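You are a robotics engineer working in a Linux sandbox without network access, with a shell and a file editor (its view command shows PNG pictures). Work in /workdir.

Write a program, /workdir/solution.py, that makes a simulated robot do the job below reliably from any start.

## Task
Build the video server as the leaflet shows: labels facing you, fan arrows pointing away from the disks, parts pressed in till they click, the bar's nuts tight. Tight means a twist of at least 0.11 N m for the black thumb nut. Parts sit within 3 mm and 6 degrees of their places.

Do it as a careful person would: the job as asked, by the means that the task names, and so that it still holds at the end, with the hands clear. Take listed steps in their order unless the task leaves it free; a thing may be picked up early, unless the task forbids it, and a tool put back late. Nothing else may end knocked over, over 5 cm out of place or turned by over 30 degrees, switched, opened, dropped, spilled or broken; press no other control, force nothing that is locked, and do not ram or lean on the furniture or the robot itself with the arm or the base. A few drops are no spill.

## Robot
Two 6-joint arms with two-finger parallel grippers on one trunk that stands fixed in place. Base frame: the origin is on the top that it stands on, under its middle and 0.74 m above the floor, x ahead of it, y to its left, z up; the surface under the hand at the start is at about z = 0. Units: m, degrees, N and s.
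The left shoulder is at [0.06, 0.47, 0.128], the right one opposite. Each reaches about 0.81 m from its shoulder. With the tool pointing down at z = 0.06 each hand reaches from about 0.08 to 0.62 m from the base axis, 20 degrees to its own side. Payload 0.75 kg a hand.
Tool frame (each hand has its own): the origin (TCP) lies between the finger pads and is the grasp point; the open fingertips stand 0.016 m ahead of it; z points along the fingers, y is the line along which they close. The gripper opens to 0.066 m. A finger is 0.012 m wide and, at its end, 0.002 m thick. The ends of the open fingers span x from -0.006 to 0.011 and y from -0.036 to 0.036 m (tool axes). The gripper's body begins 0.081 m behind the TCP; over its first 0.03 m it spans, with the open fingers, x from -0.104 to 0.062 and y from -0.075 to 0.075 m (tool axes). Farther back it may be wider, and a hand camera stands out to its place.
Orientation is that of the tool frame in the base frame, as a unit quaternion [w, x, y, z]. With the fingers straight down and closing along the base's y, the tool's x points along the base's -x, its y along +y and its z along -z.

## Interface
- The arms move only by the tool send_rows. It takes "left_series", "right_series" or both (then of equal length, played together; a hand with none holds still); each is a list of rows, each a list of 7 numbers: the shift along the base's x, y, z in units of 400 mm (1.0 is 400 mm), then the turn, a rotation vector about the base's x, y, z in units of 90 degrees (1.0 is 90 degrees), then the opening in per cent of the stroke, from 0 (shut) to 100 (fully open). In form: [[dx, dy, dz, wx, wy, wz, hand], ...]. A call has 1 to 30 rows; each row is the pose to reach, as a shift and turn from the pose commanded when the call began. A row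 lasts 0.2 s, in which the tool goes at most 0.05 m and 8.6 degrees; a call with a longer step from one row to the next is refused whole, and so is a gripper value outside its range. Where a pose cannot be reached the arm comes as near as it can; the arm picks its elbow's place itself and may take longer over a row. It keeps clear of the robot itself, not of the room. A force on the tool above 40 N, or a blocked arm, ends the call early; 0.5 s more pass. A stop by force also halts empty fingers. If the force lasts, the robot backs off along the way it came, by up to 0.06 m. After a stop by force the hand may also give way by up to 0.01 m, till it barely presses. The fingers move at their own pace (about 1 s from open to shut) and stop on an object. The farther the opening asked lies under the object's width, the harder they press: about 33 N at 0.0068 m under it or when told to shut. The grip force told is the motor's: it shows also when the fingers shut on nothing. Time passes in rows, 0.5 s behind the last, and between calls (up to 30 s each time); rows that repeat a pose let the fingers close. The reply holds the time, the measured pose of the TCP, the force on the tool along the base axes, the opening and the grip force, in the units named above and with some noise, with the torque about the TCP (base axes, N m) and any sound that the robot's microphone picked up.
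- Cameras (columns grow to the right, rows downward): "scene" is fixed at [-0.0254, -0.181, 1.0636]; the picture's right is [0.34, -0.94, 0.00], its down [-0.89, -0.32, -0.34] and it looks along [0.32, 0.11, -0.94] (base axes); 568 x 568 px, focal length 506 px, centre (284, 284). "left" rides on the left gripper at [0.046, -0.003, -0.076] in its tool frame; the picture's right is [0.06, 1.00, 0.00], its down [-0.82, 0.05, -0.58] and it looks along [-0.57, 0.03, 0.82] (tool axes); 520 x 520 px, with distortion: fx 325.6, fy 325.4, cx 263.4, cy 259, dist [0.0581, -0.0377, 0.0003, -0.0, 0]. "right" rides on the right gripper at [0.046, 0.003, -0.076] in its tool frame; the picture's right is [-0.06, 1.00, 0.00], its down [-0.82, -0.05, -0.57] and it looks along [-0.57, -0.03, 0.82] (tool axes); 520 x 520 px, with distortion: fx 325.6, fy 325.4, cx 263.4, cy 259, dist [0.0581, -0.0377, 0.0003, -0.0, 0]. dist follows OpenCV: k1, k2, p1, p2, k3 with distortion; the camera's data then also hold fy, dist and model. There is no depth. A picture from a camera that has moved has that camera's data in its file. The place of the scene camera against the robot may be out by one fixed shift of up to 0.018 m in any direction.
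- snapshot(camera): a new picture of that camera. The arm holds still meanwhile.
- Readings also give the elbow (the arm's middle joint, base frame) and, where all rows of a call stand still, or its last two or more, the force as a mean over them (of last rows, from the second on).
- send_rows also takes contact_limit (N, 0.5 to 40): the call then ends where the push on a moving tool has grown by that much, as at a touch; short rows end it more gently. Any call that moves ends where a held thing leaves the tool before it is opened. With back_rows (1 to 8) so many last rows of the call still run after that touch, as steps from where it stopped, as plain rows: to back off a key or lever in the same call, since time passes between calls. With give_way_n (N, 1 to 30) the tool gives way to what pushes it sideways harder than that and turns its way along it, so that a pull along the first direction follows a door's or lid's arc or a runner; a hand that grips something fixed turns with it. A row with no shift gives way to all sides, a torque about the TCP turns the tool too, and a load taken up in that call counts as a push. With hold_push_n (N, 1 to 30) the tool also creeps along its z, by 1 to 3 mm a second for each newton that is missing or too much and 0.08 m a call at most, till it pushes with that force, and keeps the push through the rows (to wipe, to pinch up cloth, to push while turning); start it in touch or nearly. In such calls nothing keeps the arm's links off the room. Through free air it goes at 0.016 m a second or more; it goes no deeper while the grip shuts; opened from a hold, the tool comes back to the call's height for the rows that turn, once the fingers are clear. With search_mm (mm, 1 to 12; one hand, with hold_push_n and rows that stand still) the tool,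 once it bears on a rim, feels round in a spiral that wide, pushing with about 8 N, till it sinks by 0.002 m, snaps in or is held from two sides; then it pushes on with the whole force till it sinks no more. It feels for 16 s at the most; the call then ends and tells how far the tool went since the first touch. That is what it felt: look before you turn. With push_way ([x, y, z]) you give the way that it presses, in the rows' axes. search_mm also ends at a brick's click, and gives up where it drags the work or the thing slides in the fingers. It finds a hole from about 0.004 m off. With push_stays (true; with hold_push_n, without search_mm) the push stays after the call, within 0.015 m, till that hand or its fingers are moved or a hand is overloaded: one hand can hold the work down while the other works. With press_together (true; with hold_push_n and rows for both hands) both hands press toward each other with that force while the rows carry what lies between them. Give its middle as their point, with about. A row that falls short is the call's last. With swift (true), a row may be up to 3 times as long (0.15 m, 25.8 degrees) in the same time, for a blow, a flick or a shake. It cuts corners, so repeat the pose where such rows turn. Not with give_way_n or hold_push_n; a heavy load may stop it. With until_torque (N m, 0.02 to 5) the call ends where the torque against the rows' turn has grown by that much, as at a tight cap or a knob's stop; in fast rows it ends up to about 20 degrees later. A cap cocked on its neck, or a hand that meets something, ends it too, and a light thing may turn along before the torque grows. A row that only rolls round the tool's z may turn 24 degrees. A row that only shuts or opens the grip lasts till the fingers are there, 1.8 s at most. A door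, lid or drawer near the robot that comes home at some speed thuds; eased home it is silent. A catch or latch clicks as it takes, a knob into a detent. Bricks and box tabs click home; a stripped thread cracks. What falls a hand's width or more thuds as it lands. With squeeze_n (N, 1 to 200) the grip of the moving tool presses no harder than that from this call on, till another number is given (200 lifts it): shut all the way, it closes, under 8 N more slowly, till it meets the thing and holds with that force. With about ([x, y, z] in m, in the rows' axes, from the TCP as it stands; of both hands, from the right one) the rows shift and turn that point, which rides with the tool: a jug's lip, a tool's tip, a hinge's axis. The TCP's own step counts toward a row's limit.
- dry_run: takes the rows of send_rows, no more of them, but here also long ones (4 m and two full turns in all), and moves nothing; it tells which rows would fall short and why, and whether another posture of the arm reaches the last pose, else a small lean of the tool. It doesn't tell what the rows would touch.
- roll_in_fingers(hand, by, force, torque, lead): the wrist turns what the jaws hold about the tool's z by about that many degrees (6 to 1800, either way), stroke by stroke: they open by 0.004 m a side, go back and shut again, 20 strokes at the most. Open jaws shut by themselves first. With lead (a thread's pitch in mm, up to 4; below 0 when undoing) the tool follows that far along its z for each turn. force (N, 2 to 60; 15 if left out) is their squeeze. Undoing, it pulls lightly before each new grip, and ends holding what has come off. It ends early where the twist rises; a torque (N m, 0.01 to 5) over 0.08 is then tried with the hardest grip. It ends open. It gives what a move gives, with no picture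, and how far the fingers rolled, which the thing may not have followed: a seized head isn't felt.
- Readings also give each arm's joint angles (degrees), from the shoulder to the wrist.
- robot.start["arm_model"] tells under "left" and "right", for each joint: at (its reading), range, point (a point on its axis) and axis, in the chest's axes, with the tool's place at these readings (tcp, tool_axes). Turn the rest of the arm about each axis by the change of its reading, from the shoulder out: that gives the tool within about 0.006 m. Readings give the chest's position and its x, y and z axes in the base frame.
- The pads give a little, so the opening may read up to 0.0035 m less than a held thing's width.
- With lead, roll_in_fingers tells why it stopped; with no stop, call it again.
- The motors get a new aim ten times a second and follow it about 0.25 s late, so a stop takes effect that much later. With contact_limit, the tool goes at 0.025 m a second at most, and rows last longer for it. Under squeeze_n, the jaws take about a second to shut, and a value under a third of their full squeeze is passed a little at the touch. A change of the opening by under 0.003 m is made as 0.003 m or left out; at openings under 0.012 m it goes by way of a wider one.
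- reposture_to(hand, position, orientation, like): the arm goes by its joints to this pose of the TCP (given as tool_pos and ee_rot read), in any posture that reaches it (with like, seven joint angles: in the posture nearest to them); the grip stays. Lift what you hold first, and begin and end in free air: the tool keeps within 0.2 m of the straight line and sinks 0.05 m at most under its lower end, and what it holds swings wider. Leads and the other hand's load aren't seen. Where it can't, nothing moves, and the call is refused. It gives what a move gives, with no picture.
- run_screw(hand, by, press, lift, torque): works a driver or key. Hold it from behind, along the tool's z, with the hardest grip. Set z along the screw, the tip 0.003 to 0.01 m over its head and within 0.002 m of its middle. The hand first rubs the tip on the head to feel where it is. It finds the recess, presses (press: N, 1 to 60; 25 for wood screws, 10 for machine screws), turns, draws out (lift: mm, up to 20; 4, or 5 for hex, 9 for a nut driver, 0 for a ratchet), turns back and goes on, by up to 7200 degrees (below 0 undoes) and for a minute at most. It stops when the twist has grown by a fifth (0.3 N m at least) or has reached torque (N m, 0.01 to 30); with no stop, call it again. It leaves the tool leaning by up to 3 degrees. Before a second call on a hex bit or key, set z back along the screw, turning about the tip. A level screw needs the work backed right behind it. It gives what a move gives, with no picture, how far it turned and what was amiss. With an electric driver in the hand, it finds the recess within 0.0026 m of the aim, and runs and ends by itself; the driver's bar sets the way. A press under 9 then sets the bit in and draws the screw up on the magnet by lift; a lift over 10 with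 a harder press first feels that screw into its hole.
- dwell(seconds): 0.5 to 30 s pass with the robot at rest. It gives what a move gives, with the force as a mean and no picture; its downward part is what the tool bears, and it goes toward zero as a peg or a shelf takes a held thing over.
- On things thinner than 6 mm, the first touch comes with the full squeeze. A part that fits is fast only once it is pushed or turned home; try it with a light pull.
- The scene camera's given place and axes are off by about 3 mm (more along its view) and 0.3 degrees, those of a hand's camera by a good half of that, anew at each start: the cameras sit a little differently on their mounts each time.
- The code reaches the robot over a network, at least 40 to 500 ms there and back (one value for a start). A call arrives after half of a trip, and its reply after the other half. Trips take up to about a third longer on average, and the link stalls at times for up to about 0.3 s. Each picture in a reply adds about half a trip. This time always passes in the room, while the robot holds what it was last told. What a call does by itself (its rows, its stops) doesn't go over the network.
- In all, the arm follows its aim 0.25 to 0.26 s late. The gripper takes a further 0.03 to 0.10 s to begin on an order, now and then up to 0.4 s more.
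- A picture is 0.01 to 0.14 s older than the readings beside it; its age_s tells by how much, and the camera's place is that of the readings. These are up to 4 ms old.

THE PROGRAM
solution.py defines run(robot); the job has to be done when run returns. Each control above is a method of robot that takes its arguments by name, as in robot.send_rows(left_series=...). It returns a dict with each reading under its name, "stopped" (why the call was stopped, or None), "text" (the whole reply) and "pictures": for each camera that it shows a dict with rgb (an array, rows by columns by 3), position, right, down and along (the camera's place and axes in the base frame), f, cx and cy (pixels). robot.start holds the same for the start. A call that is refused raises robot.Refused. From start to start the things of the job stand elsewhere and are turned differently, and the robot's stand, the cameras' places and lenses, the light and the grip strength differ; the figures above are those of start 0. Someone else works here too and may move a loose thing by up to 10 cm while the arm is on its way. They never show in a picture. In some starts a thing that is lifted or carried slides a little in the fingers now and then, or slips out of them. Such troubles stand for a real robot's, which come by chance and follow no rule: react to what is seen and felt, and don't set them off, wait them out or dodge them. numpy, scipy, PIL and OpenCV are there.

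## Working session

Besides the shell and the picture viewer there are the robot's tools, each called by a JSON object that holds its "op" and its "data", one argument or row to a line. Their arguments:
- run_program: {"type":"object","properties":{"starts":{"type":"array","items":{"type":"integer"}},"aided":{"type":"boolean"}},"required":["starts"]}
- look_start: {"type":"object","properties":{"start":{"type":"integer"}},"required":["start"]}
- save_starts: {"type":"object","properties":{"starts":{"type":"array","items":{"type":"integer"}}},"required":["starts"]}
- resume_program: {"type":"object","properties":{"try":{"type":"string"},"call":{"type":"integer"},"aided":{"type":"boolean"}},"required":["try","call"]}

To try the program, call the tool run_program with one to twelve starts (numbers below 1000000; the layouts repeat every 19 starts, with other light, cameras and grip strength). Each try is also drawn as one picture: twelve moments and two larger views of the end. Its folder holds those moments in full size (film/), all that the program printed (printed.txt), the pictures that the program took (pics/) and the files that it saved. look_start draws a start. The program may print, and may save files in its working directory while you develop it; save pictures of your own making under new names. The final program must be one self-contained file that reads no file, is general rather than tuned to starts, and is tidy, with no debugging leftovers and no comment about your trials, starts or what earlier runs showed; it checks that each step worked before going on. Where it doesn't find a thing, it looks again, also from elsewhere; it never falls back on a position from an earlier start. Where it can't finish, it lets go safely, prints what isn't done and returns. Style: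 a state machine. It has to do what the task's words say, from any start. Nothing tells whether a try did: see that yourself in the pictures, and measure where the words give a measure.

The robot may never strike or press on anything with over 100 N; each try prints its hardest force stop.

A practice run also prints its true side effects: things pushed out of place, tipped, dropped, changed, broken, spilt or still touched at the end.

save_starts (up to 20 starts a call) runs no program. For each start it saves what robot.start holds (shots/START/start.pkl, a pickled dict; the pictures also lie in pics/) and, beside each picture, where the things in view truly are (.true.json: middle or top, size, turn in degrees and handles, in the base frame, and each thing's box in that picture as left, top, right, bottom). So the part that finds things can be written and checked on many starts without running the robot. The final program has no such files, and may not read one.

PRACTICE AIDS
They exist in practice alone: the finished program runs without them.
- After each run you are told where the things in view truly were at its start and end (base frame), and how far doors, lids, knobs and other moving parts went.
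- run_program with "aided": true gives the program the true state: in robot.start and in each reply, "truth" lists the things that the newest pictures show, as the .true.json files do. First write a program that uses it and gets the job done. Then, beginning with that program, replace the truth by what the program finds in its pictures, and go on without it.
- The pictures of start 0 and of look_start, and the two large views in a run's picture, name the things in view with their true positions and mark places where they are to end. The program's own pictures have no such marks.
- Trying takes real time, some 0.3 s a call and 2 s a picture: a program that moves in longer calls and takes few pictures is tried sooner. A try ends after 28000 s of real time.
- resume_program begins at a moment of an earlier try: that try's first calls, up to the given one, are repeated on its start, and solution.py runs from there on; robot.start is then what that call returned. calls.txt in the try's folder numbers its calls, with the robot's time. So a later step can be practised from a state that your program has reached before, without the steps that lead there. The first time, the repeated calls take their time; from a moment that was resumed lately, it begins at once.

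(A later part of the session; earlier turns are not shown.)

```bash
cd /workdir; cat src/e_kinematics.py; for f in harness lib rec fake surveys find_test plan_test t_survey t_nut; do echo "#### $f"; cat dev/$f.py; done; cat /tmp/par.sh /tmp/ftest.py /tmp/see.py
```

```text
# ----------------------------------------------------------------------------
# An arm's kinematics, and its calibration against the kit
# ----------------------------------------------------------------------------

def spin(axis, angles):
    """Rotation matrices about a main axis, for any array of angles."""
    c, s = np.cos(rad(angles)), np.sin(rad(angles))
    i, j = (axis + 1) % 3, (axis + 2) % 3
    matrices = np.zeros(np.shape(angles) + (3, 3))
    matrices[..., axis, axis] = 1
    matrices[..., i, i], matrices[..., j, j], matrices[..., j, i], matrices[..., i, j] = c, c, s, -s
    return matrices


class Chain:
    """The six joints of one arm, in the robot's base frame. All methods take arrays."""

    UPPER, FORE, HAND, CRANK = 305.85, 300.0, 199.7, 11.227
    LOW, HIGH = np.array([-175, -104, 2, -175, 10, -175.0]), np.array([175, 70, 178, 175, 126, 175.0])
    TO_TOOL = ry(90)[:3, :3]

    def __init__(self, side):
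        self.sign = 1 if side == "right" else -1
        self.shoulder = np.array([60.0, -470.0 * self.sign, 128.0])

    def links(self, q):
        """The tool's pose, and a point and the direction of each joint's axis."""
        q, sign = np.moveaxis(q, -1, 0), self.sign
        waist = spin(2, sign * q[0])
        upper, fore = waist @ spin(1, q[1] + self.CRANK - 90), waist @ spin(1, q[1] + q[2] - 90)
        rolled = fore @ spin(0, sign * q[3])
        hand = rolled @ spin(1, q[4]) @ spin(0, sign * q[5])
        elbow = self.shoulder + self.UPPER * upper[..., 0]
        wrist = elbow + self.FORE * fore[..., 0]
        pose = np.zeros(q.shape[1:] + (4, 4))
        pose[..., :3, :3], pose[..., :3, 3], pose[..., 3, 3] = hand @ self.TO_TOOL, wrist + self.HAND * hand[..., 0], 1
        shoulder = np.broadcast_to(self.shoulder, elbow.shape)
        points = np.stack([shoulder, shoulder, elbow, wrist, wrist, wrist], -2)
        axes = np.stack([sign * waist[..., 2], waist[..., 1], waist[..., 1],
                         sign * fore[..., 0], rolled[..., 1], sign * hand[..., 0]], -2)
        return pose, points, axes

    def tool(self, q):
        return self.links(q)[0]

    def jacobian(self, q, point):
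        """The step of a frame at this point of the hand for a degree of each joint."""
        _, points, axes = self.links(q)
        return np.c_[rad(np.cross(axes, point - points)), axes].T

    def joints(self, pose):
        """Joint angles for a tool pose; not a number where it is out of reach."""
        wrist = pose[..., :3, 3] - self.HAND * pose[..., :3, 2] - self.shoulder
        heading = deg(np.arctan2(wrist[..., 1], wrist[..., 0]))
        cosine = ((wrist ** 2).sum(-1) - self.UPPER ** 2 - self.FORE ** 2) / (2 * self.UPPER * self.FORE)
        bend = np.arccos(np.where(np.abs(cosine) <= 1, cosine, np.nan))
        rise = np.arctan2(wrist[..., 2], np.hypot(wrist[..., 0], wrist[..., 1]))
        rise = rise + np.arctan2(self.FORE * np.sin(bend), self.UPPER + self.FORE * np.cos(bend))
        lean, bend = 90 - deg(rise) - self.CRANK, deg(bend) + self.CRANK
        fore = spin(2, heading) @ spin(1, lean + bend - 90)
        m = np.swapaxes(fore, -1, -2) @ pose[..., :3, :3] @ self.TO_TOOL.T
        roll, twist = deg(np.arctan2(m[..., 1, 0], -m[..., 2, 0])), deg(np.arctan2(m[..., 0, 1], m[..., 0, 2]))
        return np.stack([self.sign * heading, lean, bend, self.sign * roll,
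                         deg(np.arccos(np.clip(m[..., 0, 0], -1, 1))), self.sign * twist], -1)


class Calibration:
    """Where an arm truly is: its base in the kit's frame, the offsets of its joints and
    the place of its camera, fitted to all sightings of the kit."""

    PRIOR = spread(40, 40, 2, 0.3, 0.3, 5, *[2.0] * 6, 2, 2, 2, 0.3, 0.3, 0.3)
    SCATTER = spread(0.25, 0.25, 0.25, 0.06, 0.06, 0.06)

    def __init__(self, chain, base, mount):
        self.chain, self.first_base, self.first_mount = chain, base, mount
        self.sightings, self.covariance = [], self.PRIOR
        self.take(np.zeros(18))

    def take(self, values):
        self.values, self.offsets = values, values[6:12]
        self.base, self.mount = nudged(self.first_base, values[:6]), nudged(self.first_mount, values[12:])

    def camera(self, q):
        return self.base @ self.chain.tool(q + self.offsets) @ self.mount

    def joints(self, camera):
        return self.chain.joints(inv(self.base) @ camera @ inv(self.mount)) - self.offsets

    def linearised(self, q):
        """The camera's pose, and its steps for changes of the fitted values."""
        hand, points, axes = self.chain.links(q + self.offsets)
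        hand, points, axes = self.base @ hand, apply(self.base, points), axes @ self.base[:3, :3].T
        pose = hand @ self.mount
        jacobian = np.zeros((6, 18))
        points, axes = np.vstack([np.tile(self.base[:3, 3], (3, 1)), points]), np.vstack([np.eye(3), axes])
        jacobian[:3, :3], jacobian[:3, 12:15], jacobian[3:, 15:] = np.eye(3), hand[:3, :3], hand[:3, :3]
        jacobian[:3, 3:12], jacobian[3:, 3:12] = rad(np.cross(axes, pose[:3, 3] - points)).T, axes.T
        return pose, jacobian

    def doubt(self, q):
        jacobian = self.linearised(q)[1]
        return jacobian @ self.covariance @ jacobian.T + self.SCATTER

    def add(self, q, camera, information):
        self.sightings.append((q, camera, information @ inv(np.eye(6) + self.SCATTER @ information)))
        for k in range(3 if len(self.sightings) < 15 else 1):
            stiffness = inv(self.PRIOR)
            pull = -stiffness @ self.values
            for q, camera, information in self.sightings:
                pose, jacobian = self.linearised(q)
                miss = step_between(pose, camera)
                if k or len(self.sightings) >= 15:
                    information = information / (1 + miss @ information @ miss / 40)
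                stiffness += jacobian.T @ information @ jacobian
                pull += jacobian.T @ information @ miss
            self.covariance = inv(stiffness)
            self.take(self.values + self.covariance @ pull)


#### harness
import sys,time,pickle,traceback; sys.path.insert(0,'/workdir/dev')
exec(open('/workdir/dev/lib.py').read())
from rec import Rec
_out=open('out.txt','w',buffering=1); _print=print
def print(*a,**k): _print(*a,file=_out,**k)
def extra(r): return [l for l in r['text'].split('\n') if not l.startswith(('left_','right_','chest','time_s','left joints','right joints'))]
_n=[0]
def shot(view,name,bodies=None,**k):
    _n[0]+=1; cv2.imwrite('o%03d_%s.jpg'%(_n[0],name),overlay(view,view.scene(bodies or []),bodies or view.scenery,label=name,**k),[1,90])
def guarded(f):
    def run(robot):
        try: f(Rec(robot))
        except Exception: print(traceback.format_exc()); _print('EXC',traceback.format_exc()[-300:])
    return run
def truth(start=None):
    """true parts in the kit frame: list of (name, centre, yaw, tilt)"""
    import json,glob
    if start is None: start=int(os.getcwd().split('start')[-1]) if 'start' in os.getcwd() else 1
    T=[]
    for f in glob.glob(f'/workdir/shots/{start%19}/pics/*.true.json'):
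        for t in json.load(open(f))['things']:
            c=np.array(t['centre'])*1e3
            if not any(n==t['name'] and norm(c-d)<3 for n,d,*_ in T): T.append((t['name'],c,t.get('yaw'),t.get('tilt')))
    o=[c for n,c,*_ in T if n=='disk clamp bar'][0]-[10,205,20]; o[2]=0
    return [(n,c-o,y,t) for n,c,y,t in T]
#### lib
import glob as _g
for _f in sorted(_g.glob('/workdir/src/*.py')): exec(compile(open(_f).read(),_f,'exec'))
np.set_printoptions(suppress=True,precision=2,linewidth=170)
def render(view,scene,step=1):
    u,v=np.meshgrid(np.arange(0,view.size[0],step),np.arange(0,view.size[1],step))
    d,h,c=view.cast(scene,view.slopes(np.stack([u,v],-1).reshape(-1,2)))
    return np.nan_to_num(c.reshape(u.shape+(3,)),nan=60).clip(0,255).astype(np.uint8)
def overlay(view,scene,bodies=None,scale=2,crop=None,gamma=0.6,label=None):
    im=cv2.resize(view.rgb,None,fx=scale,fy=scale,interpolation=cv2.INTER_CUBIC); im=np.ascontiguousarray((255*(im/255.)**gamma).astype(np.uint8)[...,::-1])
    e=Edges(view,scene,scene if bodies is None else bodies,np.zeros(3),most=4000)
    if e.count:
        l=e.likeness_at(np.zeros((1,6)))[:,0]
        for p,a in zip(view.project(e.points),l): cv2.circle(im,tuple((((p+.5)*scale-.5)*8).astype(int)),7,(0,255,255) if a>0.55 else (0,0,255),-1,cv2.LINE_AA,3)
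    if crop is not None:
        c,h=crop; c=view.project(np.array(c,float)); im=cv2.getRectSubPix(im,(int(2*h*scale),)*2,tuple(((c+.5)*scale-.5).tolist()))
    im=np.ascontiguousarray(im[::-1,::-1])
    if label: cv2.putText(im,str(label),(2,14),0,.5,(255,0,255))
    return im
def sheet(ims,cols,path='/workdir/v/a.png'):
    ims=list(ims)
    while len(ims)%cols: ims.append(np.zeros_like(ims[0]))
    cv2.imwrite(path,np.vstack([np.hstack(ims[i:i+cols]) for i in range(0,len(ims),cols)]))
#### rec
import pickle,time,cv2,os,numpy as np
class Rec:
    """Wraps the robot and logs every call."""
    def __init__(s,robot):
        s.r=robot; s.Refused=robot.Refused; s.start=robot.start; s.n=0; s.note=None
        s.f=open('log.pkl','wb'); s.save('start',{},robot.start,0)
    def save(s,name,k,r,dt):
        d=dict(r); d['pictures']={c:{a:b for a,b in p.items() if a!='rgb'} for c,p in r.get('pictures',{}).items()}
        for c,p in r.get('pictures',{}).items(): d['pictures'][c]['png']=cv2.imencode('.png',p['rgb'])[1]
        pickle.dump(dict(n=s.n,name=name,args=k,reply=d,dt=dt,note=s.note),s.f); s.f.flush()
    def __getattr__(s,name):
        def call(**k):
            t=time.time(); r=getattr(s.r,name)(**k)
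            if name!='dry_run': s.n+=1
            s.save(name,k,r,time.time()-t); return r
        return call
def load(run):
    out=[]; f=open(os.path.join(run,'log.pkl'),'rb')
    while True:
        try: out.append(pickle.load(f))
        except (EOFError,pickle.UnpicklingError): return out
def rgb(p): return cv2.imdecode(p['png'],1)
#### fake
"""A crude stand-in for the robot (kinematics and rendered pictures), to catch plain bugs."""
import pickle
class Fake:
    class Refused(Exception): pass
    def __init__(s,start=0,kit=(285,-20),bodies=None):
        s.start=pickle.load(open(f'/workdir/shots/{start}/start.pkl','rb')); s.last=dict(s.start); s.t=0; s.base=shift(-kit[0],-kit[1],0); s.cmd={}; s.mount={}; s.w={}
        s.bodies=bodies if bodies is not None else [Body(KIT,np.eye(4)),Body(LEAFLET,LEAFLET_PLACE)]
        for side in ('left','right'):
            w,x,y,z=s.start[side+'_ee_rot']; T=shift(*1000*np.array(s.start[side+'_tool_pos'])); T[:3,:3]=Rotation.from_quat([x,y,z,w]).as_matrix()
            s.cmd[side]=T; s.mount[side]=inv(T)@camera_pose(s.start['pictures'][side]); s.w[side]=66.
    def reply(s):
        r=dict(s.last,pictures={},stopped=None,text='',time_s=round(s.t,1))
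        for side,T in s.cmd.items():
            x,y,z,w=Rotation.from_matrix(T[:3,:3]).as_quat(); r[side+'_tool_pos']=list(T[:3,3]/1000); r[side+'_ee_rot']=[w,x,y,z]; r[side+'_width']=s.w[side]/1000
        return r
    def send_rows(s,**k):
        for side in s.cmd:
            rows=k.get(side+'_series')
            if not rows: continue
            assert len(rows)<=30
            P=[s.cmd[side]]+[nudged(s.cmd[side],np.array(r[:6])*np.repeat([400,90],3)) for r in rows]
            for a,b in zip(P,P[1:]): g=gap_between(a,b); assert g[0]<50 and g[1]<(24 if g[0]<1e-6 else 8.6),g
            s.cmd[side]=P[-1]; s.w[side]=rows[-1][6]*.66; s.t+=.2*len(rows)+.6
        return s.reply()
    def reposture_to(s,hand,position,orientation):
        w,x,y,z=orientation; T=shift(*1000*np.array(position)); T[:3,:3]=Rotation.from_quat([x,y,z,w]).as_matrix(); s.cmd[hand]=T; s.t+=.85; return s.reply()
    def snapshot(s,camera):
        p=dict(s.start['pictures'][camera]); C=s.cmd[camera]@s.mount[camera]
        p.update(position=list(C[:3,3]/1000),right=list(C[:3,0]),down=list(C[:3,1]),along=list(C[:3,2]))
        v=View(p,s.base@C); p['rgb']=cv2.GaussianBlur(render(v,s.bodies+[Body(Shape(finger_solids(s.w[camera],BLACK)),s.base@s.cmd[camera])]),(0,0),.7); s.t+=.3
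        return dict(pictures={camera:p},stopped=None,text='')
    def roll_in_fingers(s,**k): return dict(s.reply(),text='tight')
#### surveys
import pickle,glob,json
exec(open('/workdir/dev/lib.py').read())
def truth(start):
    T=[]
    for f in glob.glob(f'/workdir/shots/{start%19}/pics/*.true.json'):
        for t in json.load(open(f))['things']:
            c=np.array(t['centre'])*1e3
            if not any(n==t['name'] and norm(c-d)<3 for n,d,*_ in T): T.append((t['name'],c,t.get('yaw'),t.get('tilt')))
    o=[c for n,c,*_ in T if n=='disk clamp bar'][0]-[10,205,20]; o[2]=0
    return [(n,c-o,y,t) for n,c,y,t in T]
RUNS={int(p.split('start')[1].split('/')[0]):p for p in sorted(glob.glob('/workdir/runs/00[79]_start*/survey.pkl'))}
def views_of(start,scenery):
    d=pickle.load(open(RUNS[start],'rb')); V=[]
    for side in d:
        for v in d[side]['views']:
            p=dict(rgb=cv2.imdecode(v['png'],1),f=v['f'][0],fy=v['f'][1],cx=v['c'][0],cy=v['c'][1],dist=v['lens'])
            V.append(View(p,v['pose'],scenery,[Body(finger_mask(66),inv(d[side]['mount']))])); V[-1].side=side
    return V,d
#### find_test
import sys,time
exec(open('/workdir/dev/surveys.py').read())
NAMES={'black thumb nut':'thumb nut'}
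def load_world(s):
    w=World(); V,d=views_of(s,[]); w.stand.pose=d['right']['base']; w.unsurveyed=[]
    for v,r in zip(V,[r for side in d for r in d[side]['views']]):
        v.scenery=w.bodies(); v.pose=r['cam']; e=v.pose
        f=align([v],[w.chassis,w.tray],e[:3,3],spread(.5,.5,.5,.12,.12,.12),move_views=True)
        if f.share<.35 or f.count<25: v.pose=e
    return w,V,d
def report(s,w):
    T=[(NAMES.get(n,n.replace(' drive','')),c,y,t) for n,c,y,t in truth(s)]; out=[]
    for p in w.parts:
        m=[(norm(c-p.pose[:3,3]),c,y,t) for n,c,y,t in T if n==p.kind.name]; dd=min(m,key=lambda x:x[0]) if m else (99,0,0,0)
        out.append('%s%s %.2f%s%s'%('**' if dd[0]>2.5 else '',p.kind.name.split()[0 if 'disk' in p.kind.name or 'mod' in p.kind.name else -1],p.share,' e%.1f'%dd[0]+(str(p.pose[:3,3].round()) if dd[0]>2.5 else '') if dd[0]>1.5 else '','' if len(p.kind.twins)==1 else ' [%s%.0f]'%('' if p.turned_right else '?',p.evidence[0]-p.evidence[1])))
    return ', '.join(out)
if __name__=='__main__':
  for s in [int(a) for a in sys.argv[1:]] or sorted(RUNS):
    w,V,d=load_world(s); t=time.process_time(); F=Finder(w); F.search(V)
    print(s,'cpu %.1f'%(time.process_time()-t),report(s,w),'MISSING',[k.name for k in F.missing().elements()])
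    pickle.dump([(p.kind.name,p.pose,p.carrier is not None) for p in w.parts],open('/tmp/found%d.pkl'%s,'wb'))
#### plan_test
"""Plans the whole job offline on the true layouts (twin orientation and pin direction at random)."""
import sys,time
exec(open('/workdir/dev/surveys.py').read()); exec(open('/workdir/dev/fake.py').read())
def kit_of(s):
    import json
    for f in glob.glob(f'/workdir/shots/{s%19}/pics/*.true.json'):
        for t in json.load(open(f))['things']:
            if t['name']=='disk clamp bar': return np.array(t['centre'][:2])*1e3-[10,205]
KINDS={k.name:k for k,_ in STEPS}
def true_world(s,rng):
    w=World(); w.unsurveyed=[]; o=kit_of(s); w.stand.pose=shift(-o[0],-o[1],0)
    for n,c,y,t in truth(s):
        k=KINDS.get(n.replace(' drive','').replace('black ',''))
        if k is None: continue
        if k.racks and k is not PUSH_PIN:
            r=min(k.racks,key=lambda r:norm(r[:3,3]-c)); w.parts.append(Part(k,r.copy(),w.tray)); continue
        if k is PUSH_PIN: A=rz(y+180*rng.integers(2))@upright(X)
        elif t<45: A=rz(y+90)
        elif k is CASE_FAN: A=rz(y)@upright(-Y)@ry(90*rng.integers(4))
        else: A=rz(y+90+180*rng.integers(2))@upright(X)
        w.parts.append(Part(k,w.settled(k,placed(A,c))))
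    return w
if __name__=='__main__':
  rng=np.random.default_rng(int(sys.argv[1]))
  for s in [int(a) for a in sys.argv[2:]] or range(19):
    w=true_world(s,rng); R=Fake(s,kit_of(s),[]); arms=[Arm(R,side,w) for side in ('right','left')]; out=[]; t0=time.process_time()
    for kind,seat in STEPS:
        parts=sorted(w.loose(kind),key=lambda p:norm(p.pose[:3,3]-seat[:3,3])); txt=''
        if not parts: continue
        part=parts[0]
        for k in range(5):
            T=Planner(w,arms,part,seat).first_transfer()
            if T is None: txt+='**NONE%s'%part.pose[:3,3].round(); break
            a,b=T.start@T.grip,T.target@T.grip; q=T.arm.joints(np.array([a,b]))
            txt+='%s%d:%d/%d b%d/%d c%.0f%s'%(T.arm.side[0],T.width,deg(np.arccos(-a[2,2]*.99999)),deg(np.arccos(-b[2,2]*.99999)),*(q[:,2]-11),T.cost,'' if T.role=='seat' else '>(%d,%d) '%tuple(T.target[:2,3])); part.pose=T.target; part.carrier=None
            if T.role=='seat': break
        part.pose=seat; part.carrier=w.chassis
        if not kind.racks or kind is PUSH_PIN or '**' in txt or '>' in txt or T.cost>5: out.append(kind.name.split()[-1 if 'disk' not in kind.name and 'mod' not in kind.name else 0]+' '+txt)
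    print(s,'%.1fs'%(time.process_time()-t0),' | '.join(out))
#### t_survey
import sys,time,pickle; sys.path.insert(0,'/workdir/dev')
exec(open('/workdir/dev/lib.py').read())
from rec import Rec
SURVEY={'right':[(130,-120),(130,30),(-200,-30),(-200,-250),(-60,-290),(-50,-420),(120,-420),(260,-330),(90,-260)],
        'left':[(130,120),(260,280),(130,330),(20,290),(-110,330),(-200,200)]}
def run(robot):
    robot=Rec(robot); w=World(); arms={s:Arm(robot,s,w) for s in ('left','right')}; out={}
    arms['left'].travel(Arm.HOME)
    for s in ('right','left'):
        a=arms[s]; t=time.process_time(); V=[a.find_kit()]; print(s,'kit',V[0].fit.share,a.calibration.values,'cpu %.2f'%(time.process_time()-t))
        for x,y in SURVEY[s]:
            t=time.process_time()
            try: q=a.vantage(np.array([x,y,10.]),290); a.travel(q)
            except Trouble as e: print(x,y,e); continue
            v=a.look(); V.append(v)
            print(x,y,'q',a.q,'miss',a.q-q,'share %.2f n %d'%(v.fit.share,v.fit.count),v.fit.step,'t',a.reply['time_s'],'cpu %.2f'%(time.process_time()-t))
        f=a.find_fingers(V); print('fingers',f.share,f.step,a.calibration.values)
        a.travel(Arm.HOME)
        out[s]=dict(cal=a.calibration.values,base=a.calibration.base,cov=a.calibration.covariance,mount=a.mount,given=a.given_mount,first_base=a.calibration.first_base,
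                    views=[dict(pose=v.pose,q=v.q,png=cv2.imencode('.png',v.rgb)[1],f=v.focal,c=v.centre,lens=v.lens,share=v.fit.share,cam=a.calibration.camera(v.q)) for v in V])
    pickle.dump(out,open('survey.pkl','wb'))
#### t_nut
exec(open('/workdir/dev/t_phys2.py').read())
def tr(a,near):
    r=a.robot.snapshot(camera=a.side); T=r.get('truth') or []
    if isinstance(T,dict): T=T.get('things',T)
    return [(t['centre'],t.get('yaw'),t.get('tilt'),t.get('foot_top_z')) for t in T if 'nut' in t['name'] and t['centre'][2]>0.09]
def roll(a,angle,opening=None,step=23.9,**o):
    if a.aim is None: a.sync(a.lag.aim(a.q))
    axis=a.chain.tool(a.aim)[:3,2]; n=int(np.ceil(abs(angle)/step)); rows=[]
    if opening is not None: a.opening=opening; rows.append([0.]*6+[100*opening/STROKE])
    rows+=[[0.,0.,0.,*(axis*t/90).tolist(),100*a.opening/STROKE] for t in np.linspace(0,angle,n+1)[1:]]; rows+=rows[-1:]
    a.read(a.robot.send_rows(**{a.side+'_series':rows},**o)); a.aim=a.aim+np.eye(6)[5]*a.chain.sign*angle
    if a.reply['stopped'] or 'short' in a.reply['text']: a.aim=None
    return a.reply['stopped']
def sayn(a,tag,x):
    p=a.pose; print('  %-7s t=%.1f'%(tag,a.reply['time_s']),apply(p,[0,0,6])-[x,DISK_Y,105.3],'ax',deg(p[:2,2]),'q6 %.0f'%a.q[5],'F',a.force,'M',a.reply[a.side+'_moment'],'w %.1f g %.0f'%(a.width,a.reply[a.side+'_finger_force']),[e[-90:] for e in extra(a.reply) if not e.startswith('truth')][:3])
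@guarded
def run(robot):
    start=int(os.getcwd().split('start')[-1]) if 'start' in os.getcwd() else 1
    w,A=setup(robot,('left',),{'left':[(0,280),(0,84)]}); a=A['left']
    P=lambda n,s,*p: w.parts.append(Part(n,s,shift(*p))) or w.parts[-1]
    bar=P('bar',BAR,*BAR_RACK,20); disks={n:P(n,DISKS[n],*r,46.3) for n,r in zip(('green','red','blue','yellow'),DISK_RACKS)}
    tight=spread(.2,.3,.2,.3,.2,.2); loose=spread(2,2,.3,.3,.3,2)
    nuts=[P('nut%d'%c[0],NUT,*c) for n,c,y,t in truth() if n=='black thumb nut']
    seat=shift(0,DISK_Y,POST_TOP+3); g=choose(a,bar,seat,down(-2.5,(0,180)),w.relief(bar),28); pick(a,bar,g,28,35,tight)
    T=lambda h: shift(z=h)@seat@inv(bar.in_hand)
    a.travel(a.joints(T(60))); a.slide(T(24)); inhand(a,bar,'over'); a.settle_at(T(16),0.6); say(a,'aim',T(16)); a.slide(T(8),25,free=False); say(a,'gate',T(0))
    if step_between(T(0),a.pose)[2]>11.5: a.push(8,search_mm=3); say(a,'search',T(0)); a.sync(a.lag.aim(a.q))
    else: a.slide(T(0.5),30,free=False); say(a,'down',T(0))
    a.grip(28); a.load=None; bar.pose=seat; a.slide(shift(z=50)@a.pose,free=False)
    x=-STUD_X if start in (1,) else STUD_X
    nut=max(nuts,key=lambda n:n.pose[1,3] if start!=12 else -n.pose[0,3]); 
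    if start==1: nut=max(nuts,key=lambda n:n.pose[0,3])
    seat=shift(x,DISK_Y,105.3); g=choose(a,nut,shift(-STUD_X,DISK_Y,105.3),down(-4,range(0,360,30),0),w.relief(nut),30); pick(a,nut,g,30,35,loose)
    way=unit(np.r_[(seat[:3,3]-apply(a.calibration.base,a.chain.shoulder))[:2],0])
    for tilt in (0,2,4,6,8,10):
        R=turn(tilt*np.cross(way,Z))
        cands=[seat@R@rz(y)@inv(nut.in_hand) for y in range(0,360,10)]; Q=a.joints(np.array([shift(z=14)@c for c in cands]))
        ok=a.slack(Q)>4
        if ok.any(): break
    k=np.argmin(np.where(ok,np.abs(Q[:,5]*a.chain.sign+130),1e9)); T=lambda h: shift(z=h)@cands[k]; print('tilt',tilt,Q[k])
    a.travel(Q[k]+[0,-6,0,0,6,0]); a.slide(T(14)); inhand(a,nut,'over'); a.settle_at(T(11),0.6); sayn(a,'aim',x)
    a.slide(T(3),25,free=False); sayn(a,'gate',x); print(tr(a,x))
    if step_between(T(0),a.pose)[2]>6.3: a.push(8,search_mm=3); sayn(a,'search',x); a.sync(a.lag.aim(a.q)); print(tr(a,x))
    kw={12:dict(squeeze_n=18)}.get(start,{}); tight_n=0
    for k in range(11):
        s=roll(a,160-a.q[5]*a.chain.sign,until_torque=0.16,**kw); sayn(a,'turn%d'%k,x); print('     ',tr(a,x))
        if s: tight_n+=1
        if tight_n==3: break
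        a.load=None
        roll(a,(-160 if not s else -30)-a.q[5]*a.chain.sign,30); sayn(a,'back',x)
        v=a.look(); nut.pose=shift(x,DISK_Y,107); f=align([v],[nut],nut.pose[:3,3].copy(),spread(.3,.3,2.5,.3,.3,.1)); shot(v,'back%d'%k); print('      seen',v.fit.share,f.share,nut.pose[:3,3])
        goal=placed(a.pose,np.zeros(3)); goal=placed(goal,nut.pose[:3,3]*[0,0,1]+[x,DISK_Y,0]-goal[:3,2]*12)
        if norm(step_between(a.pose,goal)[:3])>1.5: a.slide(shift(z=6)@goal,free=False); a.slide(goal,30,free=False); sayn(a,'centre',x)
        a.grip(0); sayn(a,'shut',x)
    a.grip(40); a.slide(shift(z=12)@a.pose,free=False); a.load=None
    a.travel(a.vantage(np.array([x,DISK_Y,103.]),130,slants=(55,65))); v=a.look(); nut.pose=shift(x,DISK_Y,106); f=align([v],[nut],nut.pose[:3,3].copy(),spread(.3,.3,2.5,.3,.3,.1)); shot(v,'side'); print('side',f.share,nut.pose[:3,3],tr(a,x))
#!/bin/bash
# usage: par.sh script "args1" "args2"
python $1 $2 > /tmp/par1.txt 2>&1 & python $1 $3 > /tmp/par2.txt 2>&1; wait; cat /tmp/par1.txt /tmp/par2.txt
import sys,os
os.makedirs('/tmp/w/x_start%s'%sys.argv[2],exist_ok=True); os.chdir('/tmp/w/x_start%s'%sys.argv[2])
exec(open(sys.argv[1]).read()); exec(open('/workdir/dev/fake.py').read())
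run(Fake(int(sys.argv[2]),kit=eval(sys.argv[3])))
import sys
args=sys.argv[1:]; __name__='m'
exec(open('/workdir/dev/find_test.py').read())
exec(open('/workdir/dev/plan_test.py').read().split("if __name__")[0].split("\n",3)[3].replace("def kit_of","def kit_of"))
name=args[0]; ims=[]
for s in map(int,args[2:]):
    w,V,d=load_world(s); tw=true_world(s,np.random.default_rng(0))
    for p in tw.parts:
        if p.kind.name!=name: continue
        for v in V: v.scenery=w.fixtures()+[x for x in tw.parts if x is not p]
        sh=best_views(V,p,2); p.carrier=p.carrier and w.tray; p0=p.pose.copy(); f=fit_part(p,sh,w,1.0); print(s,'%.2f'%f,p0[:3,3],step_between(p0,p.pose))
        for v in sh: ims.append(overlay(v,v.scene([p]),[p],scale=330/2/float(args[1]),crop=(p.pose[:3,3],float(args[1])),label=s)[:328,:328])
sheet(ims[:15],5)
```

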